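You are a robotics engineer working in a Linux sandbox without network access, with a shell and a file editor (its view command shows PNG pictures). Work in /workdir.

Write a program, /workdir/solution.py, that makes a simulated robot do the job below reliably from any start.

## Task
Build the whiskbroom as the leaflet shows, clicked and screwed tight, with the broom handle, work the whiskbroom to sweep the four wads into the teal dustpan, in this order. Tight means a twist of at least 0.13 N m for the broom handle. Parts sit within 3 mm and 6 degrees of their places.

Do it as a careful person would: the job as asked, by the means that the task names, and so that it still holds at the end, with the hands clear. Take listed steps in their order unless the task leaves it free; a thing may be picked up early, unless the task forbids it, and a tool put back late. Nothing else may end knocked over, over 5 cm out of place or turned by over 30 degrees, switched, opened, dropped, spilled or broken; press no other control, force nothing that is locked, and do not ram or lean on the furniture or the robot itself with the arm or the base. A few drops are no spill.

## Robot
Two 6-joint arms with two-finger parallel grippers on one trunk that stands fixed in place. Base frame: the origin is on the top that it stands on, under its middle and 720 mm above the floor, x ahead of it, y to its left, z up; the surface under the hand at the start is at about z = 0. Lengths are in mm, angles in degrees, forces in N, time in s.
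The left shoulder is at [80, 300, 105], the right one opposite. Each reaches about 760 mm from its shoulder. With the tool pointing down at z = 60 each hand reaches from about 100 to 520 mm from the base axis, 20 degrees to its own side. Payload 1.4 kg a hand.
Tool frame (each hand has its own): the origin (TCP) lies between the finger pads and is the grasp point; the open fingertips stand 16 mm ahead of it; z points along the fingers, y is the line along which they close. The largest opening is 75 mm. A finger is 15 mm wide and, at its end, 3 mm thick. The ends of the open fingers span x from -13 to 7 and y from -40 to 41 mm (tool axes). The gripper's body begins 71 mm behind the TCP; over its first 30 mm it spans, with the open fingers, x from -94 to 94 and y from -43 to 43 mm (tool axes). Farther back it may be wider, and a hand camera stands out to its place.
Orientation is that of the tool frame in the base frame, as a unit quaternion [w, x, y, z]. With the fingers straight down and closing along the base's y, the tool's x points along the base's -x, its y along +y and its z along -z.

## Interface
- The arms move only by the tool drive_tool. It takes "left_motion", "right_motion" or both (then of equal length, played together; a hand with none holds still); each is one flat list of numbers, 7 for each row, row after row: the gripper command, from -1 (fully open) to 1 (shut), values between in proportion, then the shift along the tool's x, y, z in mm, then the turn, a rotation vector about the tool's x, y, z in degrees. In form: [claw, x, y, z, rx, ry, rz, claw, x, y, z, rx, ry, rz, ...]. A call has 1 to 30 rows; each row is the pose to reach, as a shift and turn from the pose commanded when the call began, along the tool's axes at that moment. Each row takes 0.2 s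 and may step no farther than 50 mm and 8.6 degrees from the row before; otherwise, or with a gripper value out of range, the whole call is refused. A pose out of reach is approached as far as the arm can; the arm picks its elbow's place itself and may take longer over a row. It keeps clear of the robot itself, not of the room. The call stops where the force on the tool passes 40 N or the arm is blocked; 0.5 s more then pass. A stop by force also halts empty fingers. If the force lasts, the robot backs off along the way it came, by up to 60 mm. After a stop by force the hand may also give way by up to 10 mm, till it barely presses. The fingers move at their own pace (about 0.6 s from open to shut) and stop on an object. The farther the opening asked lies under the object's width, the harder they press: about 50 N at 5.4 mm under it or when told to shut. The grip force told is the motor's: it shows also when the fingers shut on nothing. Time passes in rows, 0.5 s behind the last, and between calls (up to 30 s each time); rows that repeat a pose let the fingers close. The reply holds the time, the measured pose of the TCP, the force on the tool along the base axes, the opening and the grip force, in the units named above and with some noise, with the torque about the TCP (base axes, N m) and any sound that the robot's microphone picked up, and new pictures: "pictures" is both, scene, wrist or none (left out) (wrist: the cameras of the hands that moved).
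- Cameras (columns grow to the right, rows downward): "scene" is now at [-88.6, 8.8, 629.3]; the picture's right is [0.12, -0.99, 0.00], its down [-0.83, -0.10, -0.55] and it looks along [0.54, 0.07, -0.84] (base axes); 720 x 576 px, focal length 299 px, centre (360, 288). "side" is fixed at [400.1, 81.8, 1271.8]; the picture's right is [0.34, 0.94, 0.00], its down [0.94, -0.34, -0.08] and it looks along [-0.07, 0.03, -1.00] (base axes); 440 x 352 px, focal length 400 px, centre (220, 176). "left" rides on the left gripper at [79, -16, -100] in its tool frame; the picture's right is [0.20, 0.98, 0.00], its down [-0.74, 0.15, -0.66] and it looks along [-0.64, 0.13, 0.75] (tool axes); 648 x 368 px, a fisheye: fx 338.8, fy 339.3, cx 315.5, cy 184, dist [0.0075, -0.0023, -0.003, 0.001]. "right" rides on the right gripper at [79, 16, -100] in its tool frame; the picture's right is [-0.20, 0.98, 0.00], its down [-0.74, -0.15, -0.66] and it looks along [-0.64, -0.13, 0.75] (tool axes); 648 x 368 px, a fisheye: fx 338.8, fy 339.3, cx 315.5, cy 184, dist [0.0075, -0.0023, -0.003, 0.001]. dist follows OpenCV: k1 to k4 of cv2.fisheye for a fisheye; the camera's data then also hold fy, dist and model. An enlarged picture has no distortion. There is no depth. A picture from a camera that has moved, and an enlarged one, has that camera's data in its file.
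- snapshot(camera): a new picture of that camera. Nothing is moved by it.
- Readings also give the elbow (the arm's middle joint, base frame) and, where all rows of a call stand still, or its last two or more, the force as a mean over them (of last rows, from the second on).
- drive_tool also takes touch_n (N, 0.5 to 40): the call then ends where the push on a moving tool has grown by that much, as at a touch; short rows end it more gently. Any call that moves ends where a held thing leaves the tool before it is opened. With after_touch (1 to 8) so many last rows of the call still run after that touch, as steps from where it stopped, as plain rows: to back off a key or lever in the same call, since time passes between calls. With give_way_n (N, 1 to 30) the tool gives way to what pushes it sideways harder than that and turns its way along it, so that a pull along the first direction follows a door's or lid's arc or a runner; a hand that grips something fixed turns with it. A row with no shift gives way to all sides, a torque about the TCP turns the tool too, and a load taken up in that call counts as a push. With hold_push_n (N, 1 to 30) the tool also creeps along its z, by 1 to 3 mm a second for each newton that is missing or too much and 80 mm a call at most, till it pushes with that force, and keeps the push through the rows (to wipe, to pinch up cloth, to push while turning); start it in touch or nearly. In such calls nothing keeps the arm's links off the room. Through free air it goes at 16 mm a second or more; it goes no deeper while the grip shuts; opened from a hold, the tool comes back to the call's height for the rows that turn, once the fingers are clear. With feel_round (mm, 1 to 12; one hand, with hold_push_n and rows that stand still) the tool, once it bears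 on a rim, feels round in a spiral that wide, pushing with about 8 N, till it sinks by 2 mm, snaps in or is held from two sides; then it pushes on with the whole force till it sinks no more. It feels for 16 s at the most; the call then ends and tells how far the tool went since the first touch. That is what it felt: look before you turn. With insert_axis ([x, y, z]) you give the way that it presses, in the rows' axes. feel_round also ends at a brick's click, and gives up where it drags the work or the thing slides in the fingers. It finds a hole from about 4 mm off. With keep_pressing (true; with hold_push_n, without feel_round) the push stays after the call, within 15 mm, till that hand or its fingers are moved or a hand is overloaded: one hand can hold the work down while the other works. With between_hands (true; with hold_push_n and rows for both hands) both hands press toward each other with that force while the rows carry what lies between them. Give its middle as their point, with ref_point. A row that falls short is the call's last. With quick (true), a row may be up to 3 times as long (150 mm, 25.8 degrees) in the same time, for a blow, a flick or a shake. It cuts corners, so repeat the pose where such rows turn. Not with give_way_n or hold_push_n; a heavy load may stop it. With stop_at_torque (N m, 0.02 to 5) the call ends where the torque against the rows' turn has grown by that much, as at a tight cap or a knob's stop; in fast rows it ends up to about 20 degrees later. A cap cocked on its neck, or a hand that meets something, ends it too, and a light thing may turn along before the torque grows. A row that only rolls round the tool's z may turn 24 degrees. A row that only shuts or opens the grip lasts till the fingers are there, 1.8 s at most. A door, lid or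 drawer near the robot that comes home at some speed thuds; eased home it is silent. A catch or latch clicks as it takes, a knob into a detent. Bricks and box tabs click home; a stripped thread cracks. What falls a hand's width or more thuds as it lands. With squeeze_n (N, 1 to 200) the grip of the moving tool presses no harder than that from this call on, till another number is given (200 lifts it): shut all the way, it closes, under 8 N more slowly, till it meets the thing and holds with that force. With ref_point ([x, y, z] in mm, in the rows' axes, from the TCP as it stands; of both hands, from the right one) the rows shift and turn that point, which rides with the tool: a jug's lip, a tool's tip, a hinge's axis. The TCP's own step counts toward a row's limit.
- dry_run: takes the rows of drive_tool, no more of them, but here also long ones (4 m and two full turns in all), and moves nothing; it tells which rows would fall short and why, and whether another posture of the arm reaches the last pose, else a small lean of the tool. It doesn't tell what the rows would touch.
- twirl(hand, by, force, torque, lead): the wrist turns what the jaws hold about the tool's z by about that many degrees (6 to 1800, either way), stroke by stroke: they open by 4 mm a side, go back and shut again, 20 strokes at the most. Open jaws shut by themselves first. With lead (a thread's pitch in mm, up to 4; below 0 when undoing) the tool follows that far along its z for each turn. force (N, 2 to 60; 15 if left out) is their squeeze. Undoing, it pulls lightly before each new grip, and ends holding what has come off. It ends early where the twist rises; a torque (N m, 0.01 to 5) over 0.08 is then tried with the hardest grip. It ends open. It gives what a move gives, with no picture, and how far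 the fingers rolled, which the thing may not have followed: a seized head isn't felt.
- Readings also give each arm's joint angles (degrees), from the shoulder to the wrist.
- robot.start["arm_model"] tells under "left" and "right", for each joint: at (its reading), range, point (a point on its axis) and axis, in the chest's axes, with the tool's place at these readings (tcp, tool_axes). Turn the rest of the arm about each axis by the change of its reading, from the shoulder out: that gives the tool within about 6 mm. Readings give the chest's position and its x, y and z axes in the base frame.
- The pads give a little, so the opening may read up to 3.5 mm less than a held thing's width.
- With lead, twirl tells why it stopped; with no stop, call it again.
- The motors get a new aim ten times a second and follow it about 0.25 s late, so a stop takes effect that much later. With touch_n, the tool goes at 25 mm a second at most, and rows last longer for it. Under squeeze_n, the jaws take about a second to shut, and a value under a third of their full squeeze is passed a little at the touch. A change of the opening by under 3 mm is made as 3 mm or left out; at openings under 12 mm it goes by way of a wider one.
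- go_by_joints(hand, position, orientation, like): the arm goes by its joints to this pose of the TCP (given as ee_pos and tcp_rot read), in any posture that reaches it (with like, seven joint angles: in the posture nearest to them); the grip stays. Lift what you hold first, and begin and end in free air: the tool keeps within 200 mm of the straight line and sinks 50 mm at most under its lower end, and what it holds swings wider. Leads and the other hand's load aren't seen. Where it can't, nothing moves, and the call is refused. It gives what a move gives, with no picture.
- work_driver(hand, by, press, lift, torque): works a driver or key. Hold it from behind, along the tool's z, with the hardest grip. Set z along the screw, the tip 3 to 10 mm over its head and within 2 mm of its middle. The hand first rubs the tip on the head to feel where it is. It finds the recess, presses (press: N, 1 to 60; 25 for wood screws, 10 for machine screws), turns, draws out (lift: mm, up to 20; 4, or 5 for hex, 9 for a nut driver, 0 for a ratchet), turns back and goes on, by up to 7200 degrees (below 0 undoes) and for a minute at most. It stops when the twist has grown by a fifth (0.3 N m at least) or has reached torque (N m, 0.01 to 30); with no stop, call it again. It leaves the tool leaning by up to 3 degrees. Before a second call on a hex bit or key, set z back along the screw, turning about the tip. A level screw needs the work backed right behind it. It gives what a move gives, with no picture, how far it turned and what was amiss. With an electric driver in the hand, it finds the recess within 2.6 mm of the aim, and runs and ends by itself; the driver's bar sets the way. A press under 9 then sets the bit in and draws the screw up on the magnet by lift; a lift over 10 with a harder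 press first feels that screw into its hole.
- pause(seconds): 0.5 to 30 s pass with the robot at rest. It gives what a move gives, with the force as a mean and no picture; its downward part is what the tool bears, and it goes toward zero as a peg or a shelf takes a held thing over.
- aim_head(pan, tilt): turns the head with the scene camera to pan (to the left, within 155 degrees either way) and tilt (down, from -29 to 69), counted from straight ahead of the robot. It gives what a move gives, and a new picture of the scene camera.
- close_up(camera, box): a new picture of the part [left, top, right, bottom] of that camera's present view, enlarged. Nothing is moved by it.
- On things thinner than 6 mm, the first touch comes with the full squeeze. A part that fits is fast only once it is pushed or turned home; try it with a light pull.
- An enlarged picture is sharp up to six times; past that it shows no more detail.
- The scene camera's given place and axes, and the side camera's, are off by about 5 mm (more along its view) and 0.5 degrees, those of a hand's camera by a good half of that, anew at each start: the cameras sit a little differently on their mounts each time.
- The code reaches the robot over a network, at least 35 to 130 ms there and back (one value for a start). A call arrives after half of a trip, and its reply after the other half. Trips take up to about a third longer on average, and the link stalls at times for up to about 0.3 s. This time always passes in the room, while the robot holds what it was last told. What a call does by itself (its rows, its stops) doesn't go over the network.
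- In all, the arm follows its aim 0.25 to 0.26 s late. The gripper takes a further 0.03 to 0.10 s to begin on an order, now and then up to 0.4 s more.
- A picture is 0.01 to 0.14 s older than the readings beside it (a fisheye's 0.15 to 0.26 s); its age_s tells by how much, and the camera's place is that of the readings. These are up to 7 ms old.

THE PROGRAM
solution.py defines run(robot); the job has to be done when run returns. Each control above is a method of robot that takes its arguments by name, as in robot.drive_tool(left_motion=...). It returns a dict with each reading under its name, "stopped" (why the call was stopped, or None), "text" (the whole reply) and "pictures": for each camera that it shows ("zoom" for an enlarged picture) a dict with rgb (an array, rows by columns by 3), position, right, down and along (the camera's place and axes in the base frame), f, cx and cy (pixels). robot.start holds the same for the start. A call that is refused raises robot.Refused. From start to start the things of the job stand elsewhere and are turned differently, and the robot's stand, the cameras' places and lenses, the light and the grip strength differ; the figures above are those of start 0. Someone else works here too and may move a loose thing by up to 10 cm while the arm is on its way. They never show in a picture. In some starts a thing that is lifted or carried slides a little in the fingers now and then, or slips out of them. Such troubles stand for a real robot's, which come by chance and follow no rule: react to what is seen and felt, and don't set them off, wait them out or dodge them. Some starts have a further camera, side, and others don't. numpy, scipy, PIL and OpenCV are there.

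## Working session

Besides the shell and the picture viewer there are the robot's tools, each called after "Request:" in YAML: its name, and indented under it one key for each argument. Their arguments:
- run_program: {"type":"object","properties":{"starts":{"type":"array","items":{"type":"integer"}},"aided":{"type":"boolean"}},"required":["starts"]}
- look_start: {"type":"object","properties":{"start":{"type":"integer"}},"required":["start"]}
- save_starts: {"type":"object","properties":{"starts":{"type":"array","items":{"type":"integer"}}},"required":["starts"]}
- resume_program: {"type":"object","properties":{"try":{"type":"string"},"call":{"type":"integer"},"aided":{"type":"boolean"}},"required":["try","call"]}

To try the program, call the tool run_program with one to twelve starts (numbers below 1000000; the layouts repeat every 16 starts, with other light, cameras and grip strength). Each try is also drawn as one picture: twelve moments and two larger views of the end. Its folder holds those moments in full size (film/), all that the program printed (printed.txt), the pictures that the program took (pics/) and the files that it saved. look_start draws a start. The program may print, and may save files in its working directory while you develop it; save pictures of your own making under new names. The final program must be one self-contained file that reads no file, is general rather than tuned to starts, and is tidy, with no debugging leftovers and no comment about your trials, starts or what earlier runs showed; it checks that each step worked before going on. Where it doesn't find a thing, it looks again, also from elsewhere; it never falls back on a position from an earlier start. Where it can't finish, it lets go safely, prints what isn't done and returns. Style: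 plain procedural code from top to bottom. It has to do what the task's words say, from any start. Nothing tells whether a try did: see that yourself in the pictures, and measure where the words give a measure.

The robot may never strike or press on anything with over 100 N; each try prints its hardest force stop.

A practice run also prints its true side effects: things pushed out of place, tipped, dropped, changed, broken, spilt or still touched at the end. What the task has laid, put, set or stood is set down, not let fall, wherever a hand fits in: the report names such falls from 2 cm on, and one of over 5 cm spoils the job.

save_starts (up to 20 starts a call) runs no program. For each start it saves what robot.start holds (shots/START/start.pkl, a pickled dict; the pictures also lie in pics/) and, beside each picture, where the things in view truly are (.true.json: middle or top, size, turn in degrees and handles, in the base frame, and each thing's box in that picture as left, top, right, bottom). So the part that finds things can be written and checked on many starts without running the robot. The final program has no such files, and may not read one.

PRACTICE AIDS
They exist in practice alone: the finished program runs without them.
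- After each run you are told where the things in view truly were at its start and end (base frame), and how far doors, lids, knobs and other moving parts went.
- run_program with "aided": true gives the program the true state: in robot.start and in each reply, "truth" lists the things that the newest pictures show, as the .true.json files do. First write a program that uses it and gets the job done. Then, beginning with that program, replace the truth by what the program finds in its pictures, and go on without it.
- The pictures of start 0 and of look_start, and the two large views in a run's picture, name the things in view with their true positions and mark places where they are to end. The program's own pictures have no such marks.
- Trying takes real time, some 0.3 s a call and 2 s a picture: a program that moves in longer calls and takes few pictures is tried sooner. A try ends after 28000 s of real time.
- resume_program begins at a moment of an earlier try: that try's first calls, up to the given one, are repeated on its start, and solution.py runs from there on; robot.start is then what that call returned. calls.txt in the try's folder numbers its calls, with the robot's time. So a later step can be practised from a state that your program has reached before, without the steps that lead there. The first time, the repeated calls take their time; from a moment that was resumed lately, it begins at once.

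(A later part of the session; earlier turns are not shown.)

```bash
cd /workdir && cat src/55_grip.py
```

```text
# ---------------------------------------------------------------- choosing a grip


def hand_balls(width):
    finger = FINGER_SKIN + (0, width / 2, 0)
    return np.vstack([HAND_BALLS, balls(finger, 0), balls(finger * (1, -1, 1), 0)])


def grips(name, twins, firm, weak=(), axis=np.eye(4)):
    """The ways to hold a part, firm ones and such as only carry it, and the turns that leave it looking the same.

    Each kind is the height on the axis that is gripped, how far along the pads that is,
    the width there, the headings from which it may be taken, and a cost.
    """
    solids = placed_planes(PARTS[name]["shape"], np.eye(4))
    options = []
    for kind in [*firm, *weak]:
        height, depth, width, headings, cost = kind
        around = hand_balls(width + 3)
        for toward in headings:
            for lean in range(-132, 133, 3):
                tool = axis @ leaning((0, 0, height), toward, lean) @ shift(0, 0, -depth)
                if (gaps(solids, carry(tool, around[:, :3])) - 1.2 * around[:, 3]).min() > 0:
                    options.append((tool, width, cost + abs(lean) / 40, kind in weak))
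    return {**dict(zip(("tools", "widths", "costs", "weak"), map(np.array, zip(*options)))), "twins": np.array(twins)}


def tipped(name, tool):
    """The tool's pose for setting a squat part down on the edge of its foot, from where it falls upright."""
    excess = angle_between(tool[:3, 2], -UP) - (45 if tool[2, 0] < 0 else 28)
    pose = turn(min(excess, 42) * (excess > 10) * unit(np.cross(UP, tool[:3, 2])))
    return shift(0, 0, -carry(pose, PARTS[name]["shape"][0]["corners"])[:, 2].min()) @ pose @ tool


def all_grips():
    half, round_ = [np.eye(4), turn_z(180)], [turn_z(yaw) for yaw in range(0, 360, 10)]

    def flipped(height):
        return round_ + [shift(0, 0, height) @ turn_x(180) @ twin for twin in round_]

    sides = ((24.4, [0]), (18, [90]))
    tuft = grips(TUFTS[0], half, [(92, depth, *side, cost) for side in sides for depth, cost in ((9, 0), (12, 2))],
                 [(60, 11, 21, [0], 4)])
    cap = grips("cap", half, [(10.6, 9, 25, range(0, 180, 10), 0), (6, 10, 25, range(0, 180, 10), 0)])
    cap["tipped"] = np.array([tipped("cap", tool) for tool in cap["tools"]])
    return {"shoulder": grips("shoulder", half, [(34, 6, 30, [90], 0)], [(68, depth, 10, range(0, 180, 15), cost) for depth, cost in ((7, 3), (11.5, 6))]),
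            "collar": grips("collar", flipped(12), [(10.6, 9, 29, [0], 0), (6, 9, 29, [0], 0), (8, 12, 29, [0], 2)]),
            "handle": grips("handle", round_, [(48, 6, 21, [0], 0), (48, 10, 21, [0], 2)]),
            "sleeve": grips("sleeve", flipped(47), [(24, 6, 25.5, [0], 0), (38, 6, 25.5, [0], 0.5), (24, 10, 25.5, [0], 2)]),
            "cap": cap,
            "broom": grips("broom", half, [(170, 6, 21, range(-10, 11, 5), 0)]),
            "dustpan": grips("dustpan", half[:1], [(way, 6, 26, range(0, 360, 10), way / 20) for way in (22, 40, 60)], axis=PAN_HANDLE),
            **{name: tuft for name in TUFTS}}


FLOORS = ("table", "mat", "holders")
SPARE_WIDTH = 15


def backed(tool, way=35):
    """The pose from which the tool comes to a grip."""
    return shift(way * unit(UP - tool[:3, 2])) @ tool


def station(pose, *moves, weak=0.0, steepest=180, tools="tools"):
    """A place for a part, with the motions that the hand must be able to make with it there.

    weak is what a weak grip costs there, steepest the lean beyond which the tool pushes badly,
    and tools tells whether the part may be tipped.
    """
    return {"pose": pose, "moves": moves or (shift(0, 0, 40),), "weak": weak, "steepest": steepest, "tools": tools}


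def hopeful_costs(hand, name, place):
    """What each grip on each twin of the part costs at a station, as far as reach and the ground tell."""
    ways = world["grips"][name]
    tools = place["pose"] @ ways["twins"][:, None] @ ways[place["tools"]]
    joints = rough_joints(hand, tools)
    room = ease(joints)
    ok = room > 2.5
    for move in place["moves"]:
        room[ok] = np.minimum(room[ok], ease(rough_joints(hand, move @ tools[ok])))
        ok = room > 2.5
    half = np.broadcast_to(ways["widths"], ok.shape)[ok][:, None, None] / 2 + SPARE_WIDTH / 2
    corners = np.array([(x, side * y, z, 0, side) for side in (-1, 1) for x, y, z in ((6.5, 3, 15.5), (-6.5, 3, 15.5), (-94, 25, -51))]
                       + [(*carry(camera_mount(hand, arms[hand]["calibration"]), (0, 0, -10)), 21, 0)])
    points = corners[:, :3] + half * np.outer(corners[:, 4], (0, 1, 0))
    points = points @ tools[ok][:, :3, :3].transpose(0, 2, 1) + tools[ok][:, None, :3, 3]
    floors = [planes for floor in FLOORS for planes in world["things"][floor]["planes"]]
    heights = gaps(floors, points.reshape(-1, 3)).reshape(-1, len(corners)) - corners[:, 3]
    costs = np.full(ok.shape, np.inf)
    costs[ok] = np.where(heights.min(1) > 0, 2 / (heights.min(1).clip(0) + 0.5) + 20 / room[ok] + 12 / (heights[:, 2:].min(1, initial=99, where=corners[2:, 2] < 0).clip(0) + 2)
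                         + 10 * np.abs(tools[ok][:, 2, 1]) + np.abs(joints[ok][:, 4] - 90) / 30, np.inf)
    leans = np.degrees(np.arccos(-tools[..., 2, 2].clip(-1, 1)))
    for tool in place.get("tried", ()):
        costs += 3 * (np.abs(tools - tool) < (0.3, 0.3, 0.3, 15)).all((-2, -1))
    return costs + np.where(ways["weak"], place["weak"], 0) + (leans - place["steepest"]).clip(0) / 1.5


def crowding(hand, name, place, tool, width):
    """What it costs that other things are near when the tool grips the part at a station."""
    clearance = clearance_test(hand, (name,) + FLOORS[:2], width + SPARE_WIDTH)
    gap = 10.0
    for pose in [tool, backed(tool), backed(tool, 15)] + [move @ tool for move in place["moves"]]:
        joints = joints_for(hand, pose)
        gap = min(gap, -1 if joints is None else clearance(joints))
        if gap < 1:
            return np.inf
    return 10 / gap - 1


def spare_stations(name):
    """Free places where a part can be put down to be taken in another way."""
    part = PARTS[name]
    spots = [] if name == "dustpan" else [(-125, -40, MAT_TOP), (-125, 50, MAT_TOP)]
    if name == "broom":
        spots = [(x, y, MAT_TOP * (y < 300)) for x, y in ((-125, -10), (-150, -10), (-125, -60), (-200, 500))]
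    points = skin(part["shape"], 12)
    others = all_solids((name,) + FLOORS)
    places = []
    for rest in part["rests"]:
        upright = rest[2, 2] > 0.99
        if upright and name in TUFTS + ["broom"]:
            continue
        round_ = upright and len(world["grips"][name]["twins"]) > 2
        for spot in spots:
            for yaw in range(0, 1 if round_ else 180 if upright else 360, 10 if upright else 30):
                pose = shift(spot) @ turn_z(yaw) @ rest
                if gaps(others, carry(pose, points)).min() > 15:
                    places.append(station(pose, tools="tipped" if upright and name == "cap" else "tools"))
    return places


def plan_move(hand, name, here, goal):
    """Choose how to take a part and where to bring it: to the goal, or to where it can be taken better.

    Gives the tool's pose for the grip, the width gripped, the part's new pose, whether that is the goal,
    and the cost of the whole way.
    """
    ways = world["grips"][name]
    places = [here, goal]
    costs = np.array([hopeful_costs(hand, name, place) for place in places]) + ways["costs"] / 2
    best, checked, spares = costs.min(1), set(), None
    for _ in range(3000):
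        to_go, take_up = [best[1]], []
        for _ in range(3 * (len(places) > 2)):
            take_up.append(np.where(at_rest, best[2:] + to_go[-1], np.inf))
            to_go.append((best[2:] + take_up[-1].min(1)[:, None]).min(0) + 8)
        totals = best[0] + np.array(to_go)
        if totals.min() > 22 and spares is None:
            spares = spare_stations(name)
            places += spares
            at_rest = np.array([np.isclose(ways[place["tools"]], ways["tools"]).all((1, 2)) for place in spares])
            costs = np.array([*costs, *(hopeful_costs(hand, name, place) + ways["costs"] / 2 for place in spares)])
            best = costs.min(1)
            continue
        if totals.min() == np.inf:
            break
        regrips, grip = np.unravel_index(totals.argmin(), totals.shape)
        chain = [(0, grip)]
        for later in take_up[:regrips][::-1]:
            via = (best[2:, grip] + later.min(1)).argmin()
            chain += [(via + 2, grip), (via + 2, later[via].argmin())]
            grip = chain[-1][1]
        chain = [(i, costs[i, :, grip].argmin(), grip) for i, grip in chain + [(1, grip)]]
        tools = [places[i]["pose"] @ ways["twins"][twin] @ ways[places[i]["tools"]][grip] for i, twin, grip in chain]
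        if checked.issuperset(chain):
            return tools[0], ways["widths"][chain[0][2]], tools[1] @ inverse(tools[0]) @ here["pose"], regrips == 0, totals.min()
        for (i, twin, grip), tool in zip(chain, tools):
            if (i, twin, grip) not in checked:
                checked.add((i, twin, grip))
                costs[i, twin, grip] += crowding(hand, name, places[i], tool, ways["widths"][grip])
                best[i, grip] = costs[i, :, grip].min()
    raise Trouble(f"the {hand} hand found no way to take the {name}")


def lifting_station(name):
    """The station where a part is now; grips that were tried there before cost more."""
    return {**station(pose_of(name), shift(0, 0, 100 if name == "broom" else 45)), "tried": world["tried"]}


def effort(hand, name, goal):
    """What it would cost a hand to bring a part to its station; infinite if it cannot."""
    try:
        return plan_move(hand, name, lifting_station(name), goal)[-1]
    except Trouble:
        return np.inf
```

```bash
cd /workdir && cat src/90_run.py && cat dev/w3.py && cat dev/w2.py && cat dev/w2.sh && cat dev/w1.py
```

```text
# ---------------------------------------------------------------- the job


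def get_clear(hand):
    """After a trouble, note what has slipped from the fingers and take the hand out of tight places."""
    arm = arms[hand]
    rest(hand)
    arm["watching"] = False
    if "held" in arm:
        name, pose = held(hand)
        if opening(hand) < arm["gripped"] - 4:
            note_release(hand, pose)
            del world["things"][name]
            world["put on"] = None
        elif name == world["put on"]:
            release(hand, pose)
        elif length(pose[:2, 3]) < 90:
            clear = sum(JOINTS[name][:2]) + 24 if name in JOINTS else 115
            glide(hand, shift(0, 0, max(0, clear - pose[2, 3])) @ tool_now(hand), 4)
    elif arm["claw"] > 0.9 and opening(hand) > 3:
        set_jaws(hand, opening(hand) + 20)
        glide(hand, tool_now(hand) @ shift(0, 0, -35), 6)
    if clearance_test(hand)(read_joints(hand)) < 3 and "held" not in arm:
        glide(hand, backed(tool_now(hand)), 6)


def recover():
    """Park the empty hands; a part that gives trouble twice in one grip is put down to be taken anew."""
    for hand in SIDE:
        get_clear(hand)
        recalibrate(hand)
    for hand in sorted(SIDE, key=lambda hand: "held" in arms[hand]):
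        if "held" in arms[hand]:
            arms[hand]["troubles"] += 1
            if arms[hand]["troubles"] % 2 == 0:
                put_aside(hand)
        if "held" not in arms[hand]:
            park(hand)


def persist(step, *arguments):
    """Try a step again after troubles."""
    for attempt in range(14):
        try:
            if attempt:
                recover()
            return step(*arguments)
        except SETBACKS as trouble:
            print(trouble)
    raise Trouble("giving up after fourteen attempts")


def withdraw():
    """Put down whatever is still held and park both arms."""
    for hand in SIDE:
        for _ in range(2):
            try:
                get_clear(hand)
                if "held" in arms[hand]:
                    put_aside(hand)
                park(hand)
                break
            except SETBACKS as trouble:
                print(trouble)


def finish_broom():
    """From here on the built parts count as one thing that stands in the jig."""
    for name in world["built"]:
        del world["things"][name]
    put_part("broom", BROOM_IN_JIG)
    world["in holder"].add("broom")
    world["built"], world["put on"] = [], None


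def get_ready():
    """Calibrate both arms on the kit and find the loose parts."""
    rise()
    persist(find_kit, "left")
    persist(park, "left")
    persist(find_kit, "right")
    persist(find_loose_parts)
    for name in LOOSE:
        if name not in world["things"]:
            persist(search, name)


def run(robot):
    begin(robot)
    undone = ["fitting the " + name for name in ORDER] + ["sweeping"]
    try:
        get_ready()
        for name in ORDER:
            persist(add_part, name)
            undone.pop(0)
        finish_broom()
        persist(sweep_wads)
        undone.pop(0)
    except SETBACKS as trouble:
        print(trouble)
    withdraw()
    print("Not done: " + ", ".join(undone) if undone else "The broom is built and all four wads are in the dustpan.")
exec(open('dev/w2.py').read().split("\nif __name__")[0])
def pinch_options(hand,name,skews,rolls):
    pose=pose_of(name); own=skin(PARTS[name]['shape'],4); points=carry(pose,own); top=own[:,2].max()
    floors=[planes for floor in FLOORS[:2] for planes in world['things'][floor]['planes']]
    for height in np.linspace(6,top-5,int(top/18)+1):
        pivot=carry(pose,(0,0,height))
        for skew in skews:
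            for back in (0,180):
                for lean in range(-48,61,12):
                  for roll in rolls:
                    tool=leaning(pivot,heading(pose[:3,2])+skew+back,lean)@turn_x(roll)@shift(0,0,-10)
                    if ease(rough_joints(hand,tool))<2: continue
                    x,y,z=carry(inverse(tool),points).T
                    between=y[(z<17)&(x<9)&(x>0.91*z-23)]
                    if not len(between) or np.ptp(between)>60: continue
                    tool=tool@shift(0,(between.max()+between.min())/2,0); spread=np.ptp(between)
                    around=hand_balls(spread+SPARE_WIDTH); low=(gaps(floors,carry(tool,around[:,:3]))-around[:,3]).min()
                    if low<-4: continue
                    tool=shift(0,0,max(0,1-low))@tool
                    yield abs(skew)/15+abs(height-top/2)/30+abs(roll)/10+max(0,-low),tool,spread,(round(height),skew,back,lean,roll)
def find_pinch(hand,name,skews,rolls,but=()):
    for cost,tool,spread,tag in sorted(pinch_options(hand,name,skews,rolls),key=lambda o:o[0]):
        clearance=clearance_test(hand,(name,'table','mat')+but,spread+SPARE_WIDTH)
        if all((j:=joints_for(hand,p)) is not None and clearance(j)>1 for p in (tool,backed(tool,15),backed(tool))): return tag
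if __name__=='__main__':
  for line in open(sys.argv[1]).readlines()[int(sys.argv[2])::2]:
    w=line.split()
    if w[4]=='1': continue
    name,zone,run=dropped(int(w[0]),'tuft' if 'tuft' in w[2] else w[2]); t=time.time()
    if pose_of(name)[2,2]>.9: print(w[0],name,zone,'upright'); continue
    S=(0,15,-15,30,-30,45,-45); res=None
    for label,a in (('square',((0,),(0,))),('skew',(S,(0,))),('cloth',(S,(0,),("cloth's space",))),('roll',(S,(15,-15),("cloth's space",))),('later',(S,(0,),("cloth's space",)+tuple(TUFTS[TUFTS.index(name)+1:]) if name in TUFTS else ()))):
        res=find_pinch('left',name,*a) or find_pinch('right',name,*a)
        if res: break
    print(w[0],name,zone,middle_of(name,pose_of(name)).round(),round(heading(pose_of(name)[:3,2])),label if res else 'NONE',res,'%.0fs'%(time.time()-t),flush=True)
# coverage of dropped parts: w2 kind seed0 seed1
exec(open('dev/s6.py').read().split("\nif __name__")[0])
def dropped(seed,kind):
    r=np.random.default_rng(seed); run=RUNS[seed%len(RUNS)]
    name=TUFTS[r.integers(6)] if kind=='tuft' else kind
    stage(run,name); put_thing("furniture", [block((-900, -175), (-900, 60), (0, 900))], pose_of('room')); world['in holder'].discard(name)
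    world['built']=['bar']+ORDER[:ORDER.index(name)]
    others=all_solids((name,'table','mat',"cloth's space","dustpan's space")); pts=skin(PARTS[name]['shape'],6); rests=PARTS[name]['rests']
    while True:
        x,y=r.uniform(-190,90),(r.uniform(-110,310) if kind=='tuft' else r.uniform(-250,110))
        p=shift(x,y,0)@turn_z(r.uniform(0,360))@rests[r.integers(kind in('tuft','handle'),len(rests))]
        p=shift(0,0,-height_over_ground(name,p))@p
        if middle_of(name,p)[2]<38+20*(kind=='shoulder') and gaps(others,carry(p,pts)).min()>1 and gaps(world['things']["cloth's space"]['planes'],carry(p,pts)).min()>-10: break
    put_part(name,p)
    zone='behind' if x>15 and abs(y)<120 else 'far side' if x>15 else 'holders' if y>120 else 'jig' if x>-50 and abs(y)<120 else 'open'
    return name,zone,run
if __name__=='__main__':
  out=[]
  for seed in range(int(sys.argv[2]),int(sys.argv[3])):
    name,zone,run=dropped(seed,sys.argv[1]); t=time.time()
    c=effort('left',name,seat_station(name)); c=c if c<1000 else effort('right',name,seat_station(name))
    print(seed,run,name.replace(' ',''),zone.replace(' ',''),int(c<1000),middle_of(name,pose_of(name)).round(),'%.0fs'%(time.time()-t),flush=True)
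cat "$@" | awk '{k=substr($3,1,4)" "$4; n[k]++; s[k]+=$5} END{for(k in n) print k, s[k]"/"n[k]}' | sort
exec(open('dev/s4.py').read().split("if __name__")[0])
load_ck('049_start282','tuft1'); name='tuft 2'; world['in holder'].discard(name)
V=pickle.load(open('runs/049_start282/data.pkl','rb'))['views']
P=[v['things'].get(name) for v in V]; print(sum(p is not None for p in P))
for h in SIDE: set_joints(h,PARKED[h],40)
d=unit([59-14.5,64-18,-5.5]); 
print({k:t['pose'][:3,3].round() for k,t in world['things'].items() if k in('leaflet','room')}, list(world['things']))
for spin in (0,90):
  pose=frame((14.6,18,16),d,UP)@turn_z(spin); put_part(name,pose); print('spin',spin,middle_of(name,pose).round(),height_over_ground(name,pose).round(1))
  ways=world['grips'][name]
  for hand in SIDE:
    place=lifting_station(name); A=hopeful_costs(hand,name,place); out=[]
    for k in np.argsort(A,axis=None)[:10]:
        t,g=np.unravel_index(k,A.shape)
        if np.isinf(A[t,g]): break
        tool=place['pose']@ways['twins'][t]@ways['tools'][g]; w=ways['widths'][g]
        js=[joints_for(hand,p) for p in [tool,backed(tool)]+[m@tool for m in place['moves']]]
        out.append('%s w%.0f %.1f %s'%(tf(tool),w,A[t,g],[None if j is None else terms(hand,j,(name,'table','mat'),w+15) for j in js]))
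    print(hand,np.isfinite(A).sum()); print('\n'.join(out))
```

```bash
cd /workdir && cat src/50_move.py
```

```text
# ---------------------------------------------------------------- keeping clear


def put_thing(name, shape, pose=np.eye(4)):
    """Note where a thing stands, so that the arms keep clear of it."""
    world["things"][name] = {"shape": shape, "pose": pose, "planes": placed_planes(shape, pose)}


def put_part(name, pose):
    put_thing(name, PARTS[name]["shape"], pose)
    world["last seen"][name] = middle_of(name, pose)


def pose_of(name):
    return world["things"][name]["pose"]


def all_solids(but=()):
    return [planes for name, thing in world["things"].items() if name not in but for planes in thing["planes"]]


def skin(shape, spacing):
    """Points along all edges of a shape and across its faces."""
    points = []
    for body in shape:
        corners = body["corners"]
        for a, b, c in corners[ConvexHull(corners).simplices]:
            n = int(max(length(b - a), length(c - a), length(c - b)) / spacing * 1.5) + 1
            points += [a + ((b - a) * i + (c - a) * j) / n for i in range(n + 1) for j in range(n + 1 - i)]
    points = np.array(points)
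    return np.vstack([body["corners"] for body in shape]
                     + [points[np.unique(np.floor(points / spacing), axis=0, return_index=True)[1]]])


def balls(points, radius):
    return np.c_[points, np.full(len(points), radius)]


FINGER_SKIN = skin(finger_shape(0, 1), 9)
HAND_BALLS = np.vstack([balls([(x, y, -77) for x in (-79, -55, -30, -8) for y in (-32, -11, 11, 32)], 14),
                        balls([(-72, 0, -95)], 22), balls([(-44, 0, z) for z in (-105, -125, -145, -170)], 32)])
LINK_BALLS = ((0, balls([(0, 0, z) for z in (-80, -40, 0)], 55)),
              (1, balls([(0, 0, z) for z in range(0, 265, 44)], 48)),
              (2, np.vstack([balls([(-60, 0, z) for z in range(35, 246, 35)], 45), balls([(-35, 0, -5)], 70)])),
              (3, np.vstack([balls([(0, 0, 37), (-58, 0, 48)], 40), balls([(-62, 0, 74)], 44)])))


def robot_balls(hand, joints, width):
    """Balls that fill the arm, the gripper and what it holds; those of the arm's foot come first."""
    arm = arms[hand]
    poses = true_links(hand, joints)
    finger = FINGER_SKIN + (0, width / 2, 0)
    camera = carry(arm["mount"], (0, 0, -10))
    on_tool = np.vstack([balls([camera], 21), balls(np.linspace(camera, (-44, 0, -113), 7)[1:5], 11), HAND_BALLS,
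                         balls(finger, 0), balls(finger * (1, -1, 1), 0), arm["load"]])
    return np.vstack([np.c_[carry(poses[link], group[:, :3]), group[:, 3]]
                      for link, group in LINK_BALLS + ((6, on_tool),)])


def clearance_test(hand, but=(), width=None):
    """A function that tells how far the arm stays from everything at given joint angles.

    The robot keeps the arm off itself by the joints' readings, so those count as well as the true angles.
    """
    solids = all_solids(but)
    width = opening(hand) if width is None else width
    other = robot_balls(OTHER[hand], read_joints(OTHER[hand]), opening(OTHER[hand]))
    other = np.vstack([other[other[:, 3] > 0], other[other[:, 3] == 0][::12] + (0, 0, 0, 8)])
    foot, arm_count = 10, sum(len(group) for _, group in LINK_BALLS)

    def gap_between(a, b):
        return (cdist(a[:, :3], b[:, :3]) - a[:, 3:] - b[:, 3]).min()

    def gap_to_itself(own):
        camera = own[arm_count:arm_count + 1]
        return min(gap_between(camera, own[:foot]), gap_between(own[arm_count + 1:], own[:foot]) - 10,
                   gap_between(camera, own[foot:arm_count]) + 15)

    def clearance(joints):
        own = robot_balls(hand, joints, width)
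        folded = gap_to_itself(own)
        if folded < 50:
            as_read = robot_balls(hand, joints - arms[hand]["calibration"][OFFSET], width)
            folded = min(folded, gap_to_itself(as_read) - 2)
        return min((gaps(solids, own[foot:, :3]) - own[foot:, 3]).min(), gap_between(own, other) - 36,
                   wrist_reach(joints) - 55, folded)

    return clearance


# ---------------------------------------------------------------- moving

SHAKE = np.array([1, -0.8, -0.9, -1.8, 2, 2])
MOST_LEAD = np.array([0.7, 1.1, 1.2, 1.9, 1.6, 1.5])
CARRYING_SPEED = 0.6


def play(hand, aims, **options):
    """Send joint aims as rows, with more rows put in where a step would be too long."""
    arm = arms[hand]
    aims = [aim for a, b in zip([arm["aim"]] + aims, aims) for aim in np.linspace(a, b, int(stride(hand, a, b) / 1.06) + 2)[1:]]
    for first in range(0, len(aims), 30):
        back = inverse(links(hand, arm["aim"])[-1])
        rows = []
        for aim in aims[first:first + 30]:
            step = back @ links(hand, aim)[-1]
            rows += [arm["claw"], *step[:3, 3], *turn_vector(step)]
            note_aim(hand, aim)
        reply = call("drive_tool", **{hand + "_motion": [float(x) for x in rows]}, pictures="none", **options)
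        why = reply["stopped"] or next((key for key in reply if "out of reach" in key), None)
        if why:
            arm["aim"], arm["astray"] = read_joints(hand), True
            raise Trouble(f"the {hand} arm did not get through: {why}")


def anchor(hand):
    """After a stop, make the robot's aim agree again with the one that rows are counted from."""
    arm = arms[hand]
    if arm.pop("astray", False):
        pose = links(hand, arm["aim"])[-1]
        vector = np.radians(turn_vector(pose))
        call("go_by_joints", hand=hand, position=pose[:3, 3].tolist(), like=list(world["reading"][hand + "_joint angles"]),
             orientation=[math.cos(length(vector) / 2), *(unit(vector) * math.sin(length(vector) / 2)).tolist()])


def stride(hand, a, b):
    """How many rows at full speed lie between two sets of joint angles."""
    change = change_between(links(hand, a)[-1], links(hand, b)[-1])
    return max(length(change[:3]) / 44, length(change[3:]) / 7.6, np.abs(a - b).max() / 9)


def timed(hand, corners, speed, clearance=None):
    """Joint aims, one for each row, that ease along a path at a share of the full speed.

    The wrist trails the other joints, so the arm slows down where it passes close to things.
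    """
    fine = [corners[0]]
    for a, b in zip(corners, corners[1:]):
        fine += list(np.linspace(a, b, int(np.abs(a - b).max() / 3) + 2)[1:])
    rooms = np.array([clearance(joints) if clearance else np.inf for joints in fine])
    speeds = np.clip((minimum_filter1d(rooms, 3) - 5) / 32, 0.22, speed)
    way = np.cumsum([0] + [(stride(hand, a, b) + 1e-9) / share for a, b, share in zip(fine, fine[1:], speeds)])
    for count in range(1, 1000):
        steps = np.minimum(1, 0.4 * np.minimum(np.arange(count) + 1, count - np.arange(count) - 0.3))
        if steps.sum() >= way[-1]:
            break
    marks = np.cumsum(steps) / steps.sum() * way[-1]
    return list(np.array([np.interp(marks, way, column) for column in np.array(fine).T]).T)


def find_path(hand, goal, margin):
    """Corners of a path to the goal's joint angles that keeps a margin except near its ends, or None."""
    clearance = clearance_test(hand)
    ends = (read_joints(hand), goal)
    end_gaps = [clearance(end) - 1.5 for end in ends]

    def is_clear(a, b):
        way, part = max(length((b - a) * JOINT_LEVER), 1), 0.0
        while True:
            joints = a + (b - a) * min(part, 1)
            gap = clearance(joints)
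            if gap < min(margin, *(end_gap + 0.04 * length((joints - end) * JOINT_LEVER)
                                   for end, end_gap in zip(ends, end_gaps))):
                return False
            if part >= 1:
                return True
            part += max(0.8 * gap, 8) / way

    if end_gaps[1] < -2:
        return None
    if is_clear(*ends):
        return list(ends)
    chance = np.random.default_rng(0)
    trees = [[[end]] for end in ends]
    for attempt in range(700):
        tree, other = trees[attempt % 2], trees[1 - attempt % 2]
        path = tree[chance.integers(len(tree))]
        step = chance.normal(size=6) * chance.uniform(1, 12) * (1, 1, 1, 1, 1.5, 2.5)
        via = path[-1] + step + chance.uniform(-12, 0) * np.array([0, 1, 0, chance.uniform(-1, 0.5), 0, 0])
        via = np.clip(via, JOINT_RANGE[:, 0] + 2.5, JOINT_RANGE[:, 1] - 2.5)
        if joint_room(via) < 2 or not is_clear(path[-1], via):
            continue
        tree.append(path + [via])
        nearest = min(other, key=lambda path: length((path[-1] - via) * JOINT_LEVER))
        for meeting in (nearest, other[chance.integers(len(other))]):
            if is_clear(via, meeting[-1]):
                corners = (tree[-1] + meeting[::-1])[::1 - 2 * (attempt % 2)]
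                short = [0]
                while short[-1] < len(corners) - 1:
                    short.append(next(i for i in range(len(corners) - 1, short[-1], -1)
                                      if i == short[-1] + 1 or is_clear(corners[short[-1]], corners[i])))
                return [corners[i] for i in short]
    return None


def travel(hand, goal):
    """Take the arm through free air to the goal's joint angles."""
    corners = find_path(hand, goal, world["margin"]) or find_path(hand, goal, world["margin"] / 3)
    if corners is None:
        raise Trouble(f"the {hand} arm found no clear way")
    arms[hand]["watching"] = False
    speed = CARRYING_SPEED if "held" in arms[hand] else 1.0
    play(hand, timed(hand, [arms[hand]["aim"]] + corners[1:], speed, clearance_test(hand)) + [goal])
    anchor(hand)


def joints_along(hand, poses):
    joints = [joints_for(hand, pose, spare=0.8) for pose in poses]
    if any(step is None for step in joints):
        raise Trouble(f"the {hand} arm does not reach that far")
    return joints


def aims_along(hand, poses):
    """The joint aims that hold the tool at poses against the weight of what it carries."""
    return np.array([joints - load_torques(hand, links(hand, joints)) / STIFFNESS for joints in joints_along(hand, poses)])


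def poses_between(a, b, step):
    change = change_between(a, b)
    count = int(max(length(change[:3]) / step, length(change[3:]) / min(6, step))) + 1
    return [nudged(a, change * (i + 1) / count) for i in range(count)]


def follow(hand, poses, leads=0):
    """Lead the tool through poses, one for each row, pulling each joint ahead by its friction."""
    joints, aims = read_joints(hand), aims_along(hand, poses)
    steps = np.diff(aims, axis=0, prepend=[joints - load_torques(hand, links(hand, joints)) / STIFFNESS])
    play(hand, list(aims + FRICTION_LAG * np.clip(steps / 0.06, -1, 1) + leads))


def glide(hand, goal, step=8.0):
    """Move the tool in a straight line, by about step mm a row."""
    follow(hand, poses_between(tool_now(hand), goal, step))


def shortfall(hand, pose):
    """By how much each joint falls short of bringing the tool to a pose."""
    return joints_along(hand, [pose])[0] - arms[hand]["calibration"][PLAY] * arm_state(hand)[2] - read_joints(hand)


def come_in(hand, start, goal, lead, shake=0):
    """Go back to a pose and come from there to the goal, with a lead on each joint.

    Friction leaves the same error each time, and more surely so if all joints are
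    shaken loose first. Gives the lead that would have made up for the error.
    """
    far, near = aims_along(hand, [start, goal]) + lead
    loose = far + SHAKE
    play(hand, [far] + [loose, loose, far, far] * shake + [(far + near) / 2, near, near])
    return lead + shortfall(hand, goal)


def settle(hand, start, goal, point, within, shake=0, tries=4, lead=None):
    """Come in from where the tool is to a goal, again and again until a point that rides with it is in place.

    Height counts less than the place seen from above. Gives the joints' lead.
    """
    far, near = joints_along(hand, [start, goal])
    if lead is None:
        lead = FRICTION_LAG * np.clip((near - far) / 0.3, -1, 1) + (0 if shake else 0.75 * shortfall(hand, start))
    for attempt in range(tries):
        better = come_in(hand, start, goal, lead, shake)
        now = tool_now(hand)
        miss = length((carry(now, point) - carry(goal, point)) * (1, 1, 0.5))
        if max(miss, length(change_between(now, goal)[3:]) / 1.3) < within * (1 + attempt / 8) or attempt == tries - 1:
            return lead
        lead = np.clip(lead + (better - lead) * (1 if attempt == 0 else 0.6), -MOST_LEAD, MOST_LEAD)


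def set_jaws(hand, width, squeeze=200):
    """Open or shut the fingers with the arm at rest."""
    arms[hand]["claw"] = float(np.clip(1 - width / 37.5, -1, 1))
    play(hand, [arms[hand]["aim"]], squeeze_n=squeeze)


def hold(hand, name, pose):
    """Note that a part, which is now at this pose, rides in the hand."""
    world["things"].pop(name, None)
    in_tool = inverse(tool_now(hand)) @ pose
    arms[hand]["held"] = name, in_tool
    arms[hand]["load"] = balls(carry(in_tool, skin(PARTS[name]["shape"], 9)), 0)


def held_pose(hand):
    return tool_now(hand) @ arms[hand]["held"][1]


def note_release(hand, pose):
    """Note that the held part is no longer in the hand but at a pose."""
    put_part(arms[hand].pop("held")[0], pose)
    arms[hand]["load"] = np.zeros((0, 4))
    arms[hand].pop("best score", None)


def let_go(hand, width, pose):
    note_release(hand, pose)
    set_jaws(hand, width)


# ---------------------------------------------------------------- looking


def go_to_look(hand, target, radius, distance, toward=None, slack=25.0, but=(), apart=(), sights=()):
    """Bring the hand's camera to a clear view of a ball round the target.

    toward is the wanted direction of the view, apart lists directions to keep away from,
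    and sights are points that matter more than the rest.
    """
    arm = arms[hand]
    target = np.asarray(target, float)
    mount = camera_mount(hand, arm["calibration"])
    clearance = clearance_test(hand)
    screens = all_solids(UNSEEN + tuple(but)) + sum(hand_solids(OTHER[hand]).values(), [])
    here = read_joints(hand)
    chance = np.random.default_rng(len(arm["fixes"]))
    probes = target + np.vstack([circle(0.7 * radius, 0, 12), circle(0.35 * radius, 0, 6), (0, 0, 0)])
    probes = np.vstack([probes, *list(sights) * 3])
    sideways = max(0.05, 0.7 - radius / distance)
    options = []
    for attempt in range(2500):
        if len(options) >= 30 or (attempt > 1000 and options):
            break
        wanted = -UP if toward is None else unit(toward)
        direction = unit(wanted + chance.normal(size=3) * np.radians(slack) * 0.6 * (1 + attempt / 1500))
        far = distance * chance.uniform(0.9, 1.2 + attempt / 2500)
        in_camera = unit([chance.uniform(-sideways, sideways), chance.uniform(-0.5, -0.2), 1])
        camera = frame(target - far * direction, direction, chance.normal(size=3)) @ inverse(frame((0, 0, 0), in_camera, (1, 0, 0)))
        joints = joints_for(hand, camera @ inverse(mount), spare=3)
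        if joints is None or any(angle_between(direction, other) < 30 for other in apart):
            continue
        if clearance(joints) < world["margin"] + 3:
            continue
        fingers = placed_planes(gripper_shape(opening(hand)), camera @ inverse(mount))
        covered = hidden(screens + fingers, camera[:3, 3], probes).mean()
        options.append((angle_between(direction, wanted) / slack + 3 * far / distance + 8 * covered
                        + np.abs(joints - here).max() / 90, attempt, joints))
    for _, _, joints in sorted(options)[:4]:
        if find_path(hand, joints, world["margin"]) is not None:
            travel(hand, joints)
            return rest(hand)
    raise NoView(f"the {hand} camera found no place to look from")


def rest(hand):
    """Wait until the arm has stopped swinging."""
    for _ in range(3):
        before = read_pose(hand)
        call("pause", seconds=0.5)
        if length(change_between(before, read_pose(hand)) * (1, 1, 1, 3, 3, 3)) < 0.8:
            break
```

```bash
cd /workdir && cat src/30_shapes.py; cat mk; cat dev/hook.py; cat dev/e10.py; nproc
```

```text
# ---------------------------------------------------------------- shapes
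# A solid is a convex body: its corners, its planes and its edges with the two faces at each.


def solid(corners):
    corners = np.asarray(corners, float)
    hull = ConvexHull(corners)
    edges, faces = [], []
    for i, triangle in enumerate(hull.simplices):
        for k, j in enumerate(hull.neighbors[i]):
            if j > i and hull.equations[i, :3] @ hull.equations[j, :3] < 0.9999:
                edges.append(corners[np.delete(triangle, k)])
                faces.append(hull.equations[[i, j], :3])
    return {"corners": corners[hull.vertices], "planes": np.unique(hull.equations.round(5), axis=0),
            "edges": np.array(edges), "faces": np.array(faces)}


def block(xs, ys, zs):
    return solid([(x, y, z) for x in xs for y in ys for z in zs])


def box(half_x, half_y, z0, z1, x=0.0, y=0.0):
    return block((x - half_x, x + half_x), (y - half_y, y + half_y), (z0, z1))


def circle(radius, z, sides=24):
    a = np.arange(sides) * 2 * np.pi / sides
    return np.c_[radius * np.cos(a), radius * np.sin(a), np.full(sides, z)]


def drum(*rings, sides=24):
    """A round solid through rings given as (radius, z)."""
    return solid(np.vstack([circle(radius, z, sides) for radius, z in rings]))


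def outline(points):
    """The edges of a closed polygon."""
    points = np.asarray(points, float)
    return np.stack([points, np.roll(points, -1, 0)], 1)


def rectangle(half_x, half_y, z, x=0.0, y=0.0):
    return outline([(x + a * half_x, y + b * half_y, z) for a, b in ((-1, -1), (1, -1), (1, 1), (-1, 1))])


def placed_planes(shape, pose):
    """The planes of each solid of a shape that stands at a pose."""
    out = []
    for body in shape:
        normals = body["planes"][:, :3] @ pose[:3, :3].T
        out.append(np.c_[normals, body["planes"][:, 3] - normals @ pose[:3, 3]])
    return out


def ray_span(planes, origin, rays):
    """How far along each ray it enters and leaves a solid."""
    slope = rays @ planes[:, :3].T
    slope[np.abs(slope) < 1e-9] = 1e-9
    t = -(planes[:, :3] @ origin + planes[:, 3]) / slope
    return np.where(slope < 0, t, -1e9).max(1), np.where(slope > 0, t, 1e9).min(1)


def hidden(solids, eye, points, depth=0.7):
    """Which points lie behind one of the solids as seen from the eye."""
    far = np.linalg.norm(points - eye, axis=1)
    rays = (points - eye) / far[:, None]
    out = np.zeros(len(points), bool)
    for planes in solids:
        enter, leave = ray_span(planes, eye, rays)
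        out |= np.minimum(leave, far) - np.maximum(enter, 0) > depth
    return out


def gaps(solids, points):
    """About how far each point is from the nearest of the solids; below zero inside one."""
    firsts = np.cumsum([0] + [len(planes) for planes in solids[:-1]])
    planes = np.vstack(solids)
    return np.maximum.reduceat(points @ planes[:, :3].T + planes[:, 3], firsts, axis=1).min(1)


def finger_shape(width, side, pad=0.0):
    """One finger in the tool's frame: a plate that is given by x, thickness and z of its corners."""
    pieces = (((6.5, 3, 15.5), (-6.5, 3, 15.5), (-55, 18, -38), (-55, 25, -69), (9.5, 25, -69), (8, 14, -30)),
              ((-55, 18, -38), (-94, 24, -51), (-94, 25, -69), (-55, 25, -69)))
    return [solid([(x + math.copysign(pad, x), side * (width / 2 + y), z + pad)
                   for x, thick, z in piece for y in (-pad, thick + pad)]) for piece in pieces]


def gripper_shape(width, pad=1.5):
    return [block((-96, 9), (-46, 46), (-200, -60))] + finger_shape(width, 1, pad) + finger_shape(width, -1, pad)


UPPER_ARM = box(32, 32, 0, 264)
FOREARM = box(30, 30, 0, 270, x=-60)
WRIST = box(62, 33, 28, 107, x=-30)

# The kit.
MAT_TOP = 9.3
BAR_TOP = 101.0
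HOLDER_TOP = 41.3
SLOTS = [25.5 * (i - 2.5) for i in range(6)]
HOLDERS = [(x, y) for x in (-150, -40) for y in (155, 215, 275)]
MAT = box(119.8, 299.6, 0, MAT_TOP, x=-90.1)
POSTS = [box(23.8, 8.85, MAT_TOP, 97, y=y) for y in (-88.85, 88.85)]
HOLDER_BLOCKS = [box(12, 16.8, MAT_TOP, HOLDER_TOP, x, y) for x, y in HOLDERS]
BAR = [box(15, 88, 89, BAR_TOP)]
BAR_LINES = np.vstack([rectangle(15, 88, BAR_TOP)] + [rectangle(5.9, 10.85, BAR_TOP, y=y) for y in SLOTS])
GRID_LINES = np.array([[(-30.4 + 50 * i, -295, MAT_TOP), (-30.4 + 50 * i, 295, MAT_TOP)] for i in range(-3, 2)]
                      + [[(-205, 29.6 + 50 * i, MAT_TOP), (25, 29.6 + 50 * i, MAT_TOP)] for i in range(-6, 6)])
MAT_LINES = rectangle(119.8, 299.6, MAT_TOP, x=-90.1)
HANDLE_PEG = (-95, -190, MAT_TOP)
SPARE_PEG = box(8, 8, MAT_TOP, 21, -95, -265)
LEAFLET = [solid([(x, y, z) for x, z in ((-9, 0), (183, 270), (198, 0), (198, 270)) for y in (-217, 217)])]
WALL = [block((-300, 800), (-100, 0), (0, 900))]
NEAREST_WALL = -455

# The parts, each with its origin in the middle of its underside as it stands in the broom.
TUFT = [solid(np.vstack([box(5.45, 11.75, 1, 2)["corners"], box(4.75, 10.05, 70, 70.7)["corners"]])), box(5.8, 10.7, 70.7, 84.3),
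        solid(np.vstack([box(9, 12.2, 84.3, 95.5)["corners"], box(7.5, 10.7, 96, 97)["corners"]]))]
SHOULDER = [solid([(x, side * y, z) for x in (-15, 15) for side in (-1, 1)
                   for y, z in ((83, 0), (83, 16), (69, 26.5), (16, 47.7))]),
            drum((12, 47.7), (12, 54)), drum((5, 54), (5, 74.8), (3.8, 76), sides=12)]
COLLAR = [drum((14.5, 0), (14.5, 12))]
HANDLE = [drum((10.5, 0), (10.5, 59.8)), drum((8.5, 59.8), (8.5, 113.7), (7.25, 115))]
SLEEVE = [drum((12.6, 0), (12.6, 47))]
RING = shift(0, 0, 19) @ turn_y(90)
CAP = [drum((12.5, 0), (12.5, 11.5), (10.5, 13.5)),
       {**solid(carry(RING, drum((6.8, -1.75), (7.75, 0), (6.8, 1.75), sides=16)["corners"])), "ring": True}]
BRISTLE_REACH = 76.0
BROOM_IN_JIG = shift(0, 0, 16.7)
BROOM = [solid(body["corners"] + (0, 0, seat - 16.7)) for shape, seat in (
    (SHOULDER[:2], 101), (BAR, 0), ([box(6, BRISTLE_REACH, 0.7, 72.3)], 16.7), (COLLAR, 155), (HANDLE[:1], 167.5),
    (SLEEVE, 227.3), (CAP[:1], 274.7), ([drum((7.75, 13.5), (7.75, 26.7), sides=8)], 274.7)) for body in shape]

# The dustpan has its origin under the middle of its back wall and its mouth toward x.
LIP, CREST, PAN_INSIDE = 130.0, 87.0, 91.5
PAN_HANDLE = shift(0, 0, 41) @ turn_y(-84.3)
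PAN = [block((-2, CREST), (-94, 94), (0, 3)),
       solid([(x, y, z) for x, z in ((LIP, 0), (CREST, 0), (CREST, 7.6)) for y in (-94, 94)]),
       block((-2.2, 0.3), (-94, 94), (0, 48)),
       *(solid([(x, side * y, z) for x, z in ((-2, 0), (-2, 48), (49, 48), (119, 3), (119, 0)) for y in (PAN_INSIDE, 94)])
         for side in (-1, 1)),
       solid(carry(PAN_HANDLE, drum((9.5, 0), (11.5, 40), (10.5, 116), (5, 128), sides=12)["corners"]))]
WAD = [drum((8, 0), (15, 8), (15, 19), (8, 27), sides=8)]


def holes(radius, *heights):
    return np.vstack([outline(circle(radius, z, 16)) for z in heights])


def part(shape, colours, lines=np.zeros((0, 2, 3)), lying=()):
    """What a thing looks like: its solids with their colours, further lines on it, and how it may rest."""
    corners = np.vstack([body["corners"] for body in shape])
    bulk = np.vstack([body["corners"] for body in shape if "ring" not in body])
    centre = (bulk.min(0) + bulk.max(0)) / 2
    rests = [tip @ shift(-centre) for tip in [np.eye(4), *lying]]
    return {"shape": shape, "colours": colours, "lines": lines, "centre": centre,
            "radius": np.linalg.norm(corners - centre, axis=1).max(),
            "rests": [shift(0, 0, -carry(rest, corners)[:, 2].min()) @ rest for rest in rests]}


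TUFTS = [f"tuft {i + 1}" for i in range(6)]
WADS = [f"{colour} wad" for colour in ("amber", "red", "purple", "green")]
PARTS = {"bar": part(BAR, ["orange"], BAR_LINES[4:]),
         "shoulder": part(SHOULDER, ["orange"] * 3, rectangle(10.7, 78, 0), [turn_y(90)]),
         "collar": part(COLLAR, ["teal"], holes(5.8, 0, 12), [turn_y(90)]),
         "handle": part(HANDLE, ["white"] * 2, lying=[turn_y(91)]),
         "sleeve": part(SLEEVE, ["black"], holes(9.1, 0, 47), [turn_y(90)]),
         "cap": part(CAP, ["teal"] * 2, holes(9.1, 0),
                     [turn_y(tip) @ turn_z(spin) for tip in (90, 124) for spin in (0, 45, 90, 135)]),
         **{name: part(TUFT, ["brown", "black", "black"], lying=[turn_y(88), turn_x(90)]) for name in TUFTS},
         "broom": part(BROOM, ["orange"] * 3 + ["brown", "teal", "white", "black", "teal", "teal"],
                       lying=[turn_y(90), turn_y(-90)]),
         "dustpan": part(PAN, ["teal", "slate"] + ["teal"] * 4),
         **{name: part(WAD, name.split()[:1]) for name in WADS}}


#!/usr/bin/env python3
import sys,glob,base64,zlib,pickle
src=''.join(open(f).read() for f in sorted(glob.glob('/workdir/src/*.py')))
res=''
if len(sys.argv)>2:
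    raw=open(glob.glob(f'/workdir/runs/{sys.argv[2]}*/ck_{sys.argv[3]}.pkl')[0],'rb').read(); res=base64.b64encode(zlib.compress(raw)).decode(); print('resume at call',pickle.loads(raw)[0])
src+=open('/workdir/dev/hook.py').read()+open(f'/workdir/dev/{sys.argv[1]}.py').read()+f'\nRESUME={res!r}\n'
open('/workdir/solution.py','w').write(src)
exec(src.replace("open('log.txt','w',buffering=1)",'None'))
import pickle, time, traceback, resource
_LOG=open('log.txt','w',buffering=1); VIEWS=[]; NCALL=[0]; TRUTH={}; SEEN=set(); FORCES=[]
np.set_printoptions(precision=2,suppress=True,linewidth=170)
import builtins; _print=builtins.print
def log(*a): _print(f"[{NCALL[0]} t={world['reading']['t']:.0f} cpu={time.process_time():.0f}]",*a,file=_LOG)
_take=take_picture
def take_picture(*a,**k):
    v=_take(*a,**k); VIEWS.append(v); v['n']=NCALL[0]
    v['jpg']=cv2.imencode('.jpg',v['rgb'],[1,97,cv2.IMWRITE_JPEG_SAMPLING_FACTOR,cv2.IMWRITE_JPEG_SAMPLING_FACTOR_444])[1]
    if len(VIEWS)>16 and not any(VIEWS[-17] is s for s in world.get('survey',[])):
        for key in('log','rgb','tones','warmth'): VIEWS[-17].pop(key,None)
    v['things']={k:t['pose'] for k,t in world['things'].items()}; v['calibration']=arms[v['hand']]['calibration'].copy(); return v
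_call=call
def call(control,**k):
    NCALL[0]+=1
    r=_call(control,**k)
    for t in r.get('truth') or []: TRUTH[t['name']+(str(round(t['centre'][0]/60))+str(round(t['centre'][1]/30)) if 'tuft' in t['name'] else '')]=t
    for key in r:
        if key not in SEEN and not SEEN.add(key) and key not in world['robot'].start and 'times; it has' not in key and 'joints allow' not in key and 'mean force' not in key and key not in('truth',): log('KEY',key,str(r[key])[:300])
    for line in r.get('text','').split('\n'):
        if control!='close_up' and not line.startswith(('t:','left_','right_','chest','head','left ','right ','heard','stop')) and line.strip() and line[:25] not in SEEN:
            log('TEXT',line[:200])
            if 'sound' not in line and 'click' not in line: SEEN.add(line[:25])
    if control=='drive_tool':
        for h in SIDE:
            if h+'_motion' in k: FORCES.append((h,NCALL[0],arms[h]['aim'].copy(),k[h+'_motion'][-7:],read_joints(h),r[h+'_force'],r[h+'_moment'],r.get('stopped')))
    if r.get('heard'): log('HEARD',r['heard'])
    if r.get('stopped'): log('STOP',r['stopped'][:110],[read_joints(h).round() for h in SIDE if h+'_motion' in k])
    return r
def dump():
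    out=[{k:x for k,x in v.items() if k not in('log','rgb','tones','warmth')} for v in VIEWS]
    pickle.dump({'views':out,'forces':FORCES,'truth':TRUTH,'last':{k:v for k,v in world['reading'].items() if k!='pictures'},'arms':arms,'world':{k:v for k,v in world.items() if k not in('robot','reading','grips','survey')},'start':{k:v for k,v in world['robot'].start.items() if k!='pictures'}},open('data.pkl','wb'))
DONE=[]
def checkpoint(name):
    DONE.append(name); call('pause',seconds=0.5)
    pickle.dump((NCALL[0],DONE,arms,{k:v for k,v in world.items() if k not in('robot','reading','grips','survey')},TRUTH),open(f'ck_{name.replace(" ","")}.pkl','wb')); log('CHECKPOINT',name,resource.getrusage(0).ru_maxrss//1024,'MB',time.strftime('%H:%M'))
def todo(name): return name not in DONE
def run(robot):
    if RESUME:
        import base64,zlib
        NCALL[0],done,a,w,t=pickle.loads(zlib.decompress(base64.b64decode(RESUME))); DONE.extend(done); arms.update(a); world.update(w); TRUTH.update(t)
        for h in SIDE: arms[h].setdefault('troubles',0); arms[h].setdefault('lag',np.zeros(6)); arms[h].setdefault('pull',np.zeros(6))
        world.setdefault('put on',None); world.setdefault('tried',[]); world.setdefault('last seen',{}); world.setdefault('searches',0); world.setdefault('in holder',set())
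        world.update(heard='',robot=robot,reading=robot.start,grips=all_grips())
    try: experiment(robot)
    except Exception: log(traceback.format_exc()); _print('ERROR')
    dump()
def true_at(name):
    b=TRUTH['bristle bar']; return carry(inverse(shift(*b['centre'][:2],0)@turn_z(b['yaw']+90)),TRUTH[name]['centre'])

def traced(f,show=lambda r:r):
    def g(*a,**k):
        r=f(*a,**k); log(f.__name__,*[x for x in a if isinstance(x,str)],show(r)); return r
    g.__name__=f.__name__
    return g
def tf(T): return 'h%.0f l%.0f %s'%(heading(T[:3,2]),angle_between(T[:3,2],-UP),'lo' if T[2,0]<0 else 'hi')
plan_move=traced(plan_move,lambda r:(tf(r[0]),r[1],r[2][:3,3].round(),r[3]))
best_pose=traced(best_pose,lambda r:(r[0][:3,3].round(1),'tilt',round(angle_between(r[0][:3,2],UP)),'yaw',round(heading(r[0][:3,0])),round(r[1],2)))
_ch=check_hold
def check_hold(hand,views):
    a=held_pose(hand); r=_ch(hand,views)
    for v in views: v['held']=held(hand)
    log('check_hold',change_between(a,held_pose(hand)).round(1),'at',held_pose(hand)[:3,3].round(1),'share %.2f'%r,[round(float(v.get('share',-1)),2) for v in views]); return r
_st=settle
def settle(hand,start,goal,point,within,**k):
    n=NCALL[0]; r=_st(hand,start,goal,point,within,**k); log('settle',NCALL[0]-n,(carry(tool_now(hand),point)-carry(goal,point)).round(1),change_between(goal,tool_now(hand))[3:].round(1)); return r
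take=traced(take,lambda r:[opening(h) for h in SIDE])
def F(h): return np.array(world['reading'][h+'_force'])
def M(h): return np.array(world['reading'][h+'_moment'])
def text(): return world['reading']['text']

def tr(name):
    t=TRUTH[name]; return true_at(name).round(1),'yaw',t['yaw']-TRUTH['bristle bar']['yaw'],'tilt',t['tilt'],'bar',TRUTH['bristle bar']['centre'],TRUTH['bristle bar']['tilt']

def print(*a): log('PRINT',*a,'' if isinstance(a[0],(Trouble,str)) else traceback.format_exc())
FULL={'shoulder':'broom shoulder','sleeve':'grip sleeve','collar':'broom collar','cap':'hanging cap','handle':'broom handle'}
height_seen=traced(height_seen,lambda r:(r if r is None else round(r,1),M('right')[2]))
search=traced(search,lambda r:'')
set_down=traced(set_down,lambda r:'')
BAR0=[None]
def true_at(name):
    if BAR0[0] is None:
        b=TRUTH.setdefault('bar0',TRUTH['bristle bar']); BAR0[0]=shift(*b['centre'][:2],0)@turn_z(b['yaw']+90)
    return carry(inverse(BAR0[0]),TRUTH[name]['centre'])
def show_wads(r):
    out=[]
    for n in WADS+['dustpan']:
        k='teal dustpan' if n=='dustpan' else n.replace('amber','orange').replace(' ',' tissue ')
        if k in TRUTH and n in world['things']: out.append((true_at(k)-pose_of(n)[:3,3])[:2].round())
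    return r,out,(wad_places().round(),work_left(wad_places()),pose_of('dustpan')[:2,3].round(),round(heading(pose_of('dustpan')[:3,0]))) if r else ''
survey_wads=traced(survey_wads,show_wads)
plan_stroke=traced(plan_stroke,lambda S:S if S is None else [(p[:3,3].round(),round(heading(p[:3,0]))) for p in S[::16]])
move_dustpan=traced(move_dustpan); put_aside=traced(put_aside); get_clear=traced(get_clear); push=traced(push)
_tb=take_broom
def take_broom():
    _tb(); checkpoint('broom')
def experiment(robot):
    try:
        if todo('ready'):
            begin(robot); get_ready(); checkpoint('ready')
        if 'bristle bar' in TRUTH: true_at('bristle bar')
        for name in ORDER:
            if todo(name):
                persist(add_part,name)
                if name in FULL and FULL[name] in TRUTH: log('TRUTH',name,tr(FULL[name]))
                checkpoint(name)
        if world['built']: finish_broom()
        persist(sweep_wads); log('ALL DONE')
    except Trouble as trouble:
        log('GAVE UP',trouble)
    withdraw()
2
```

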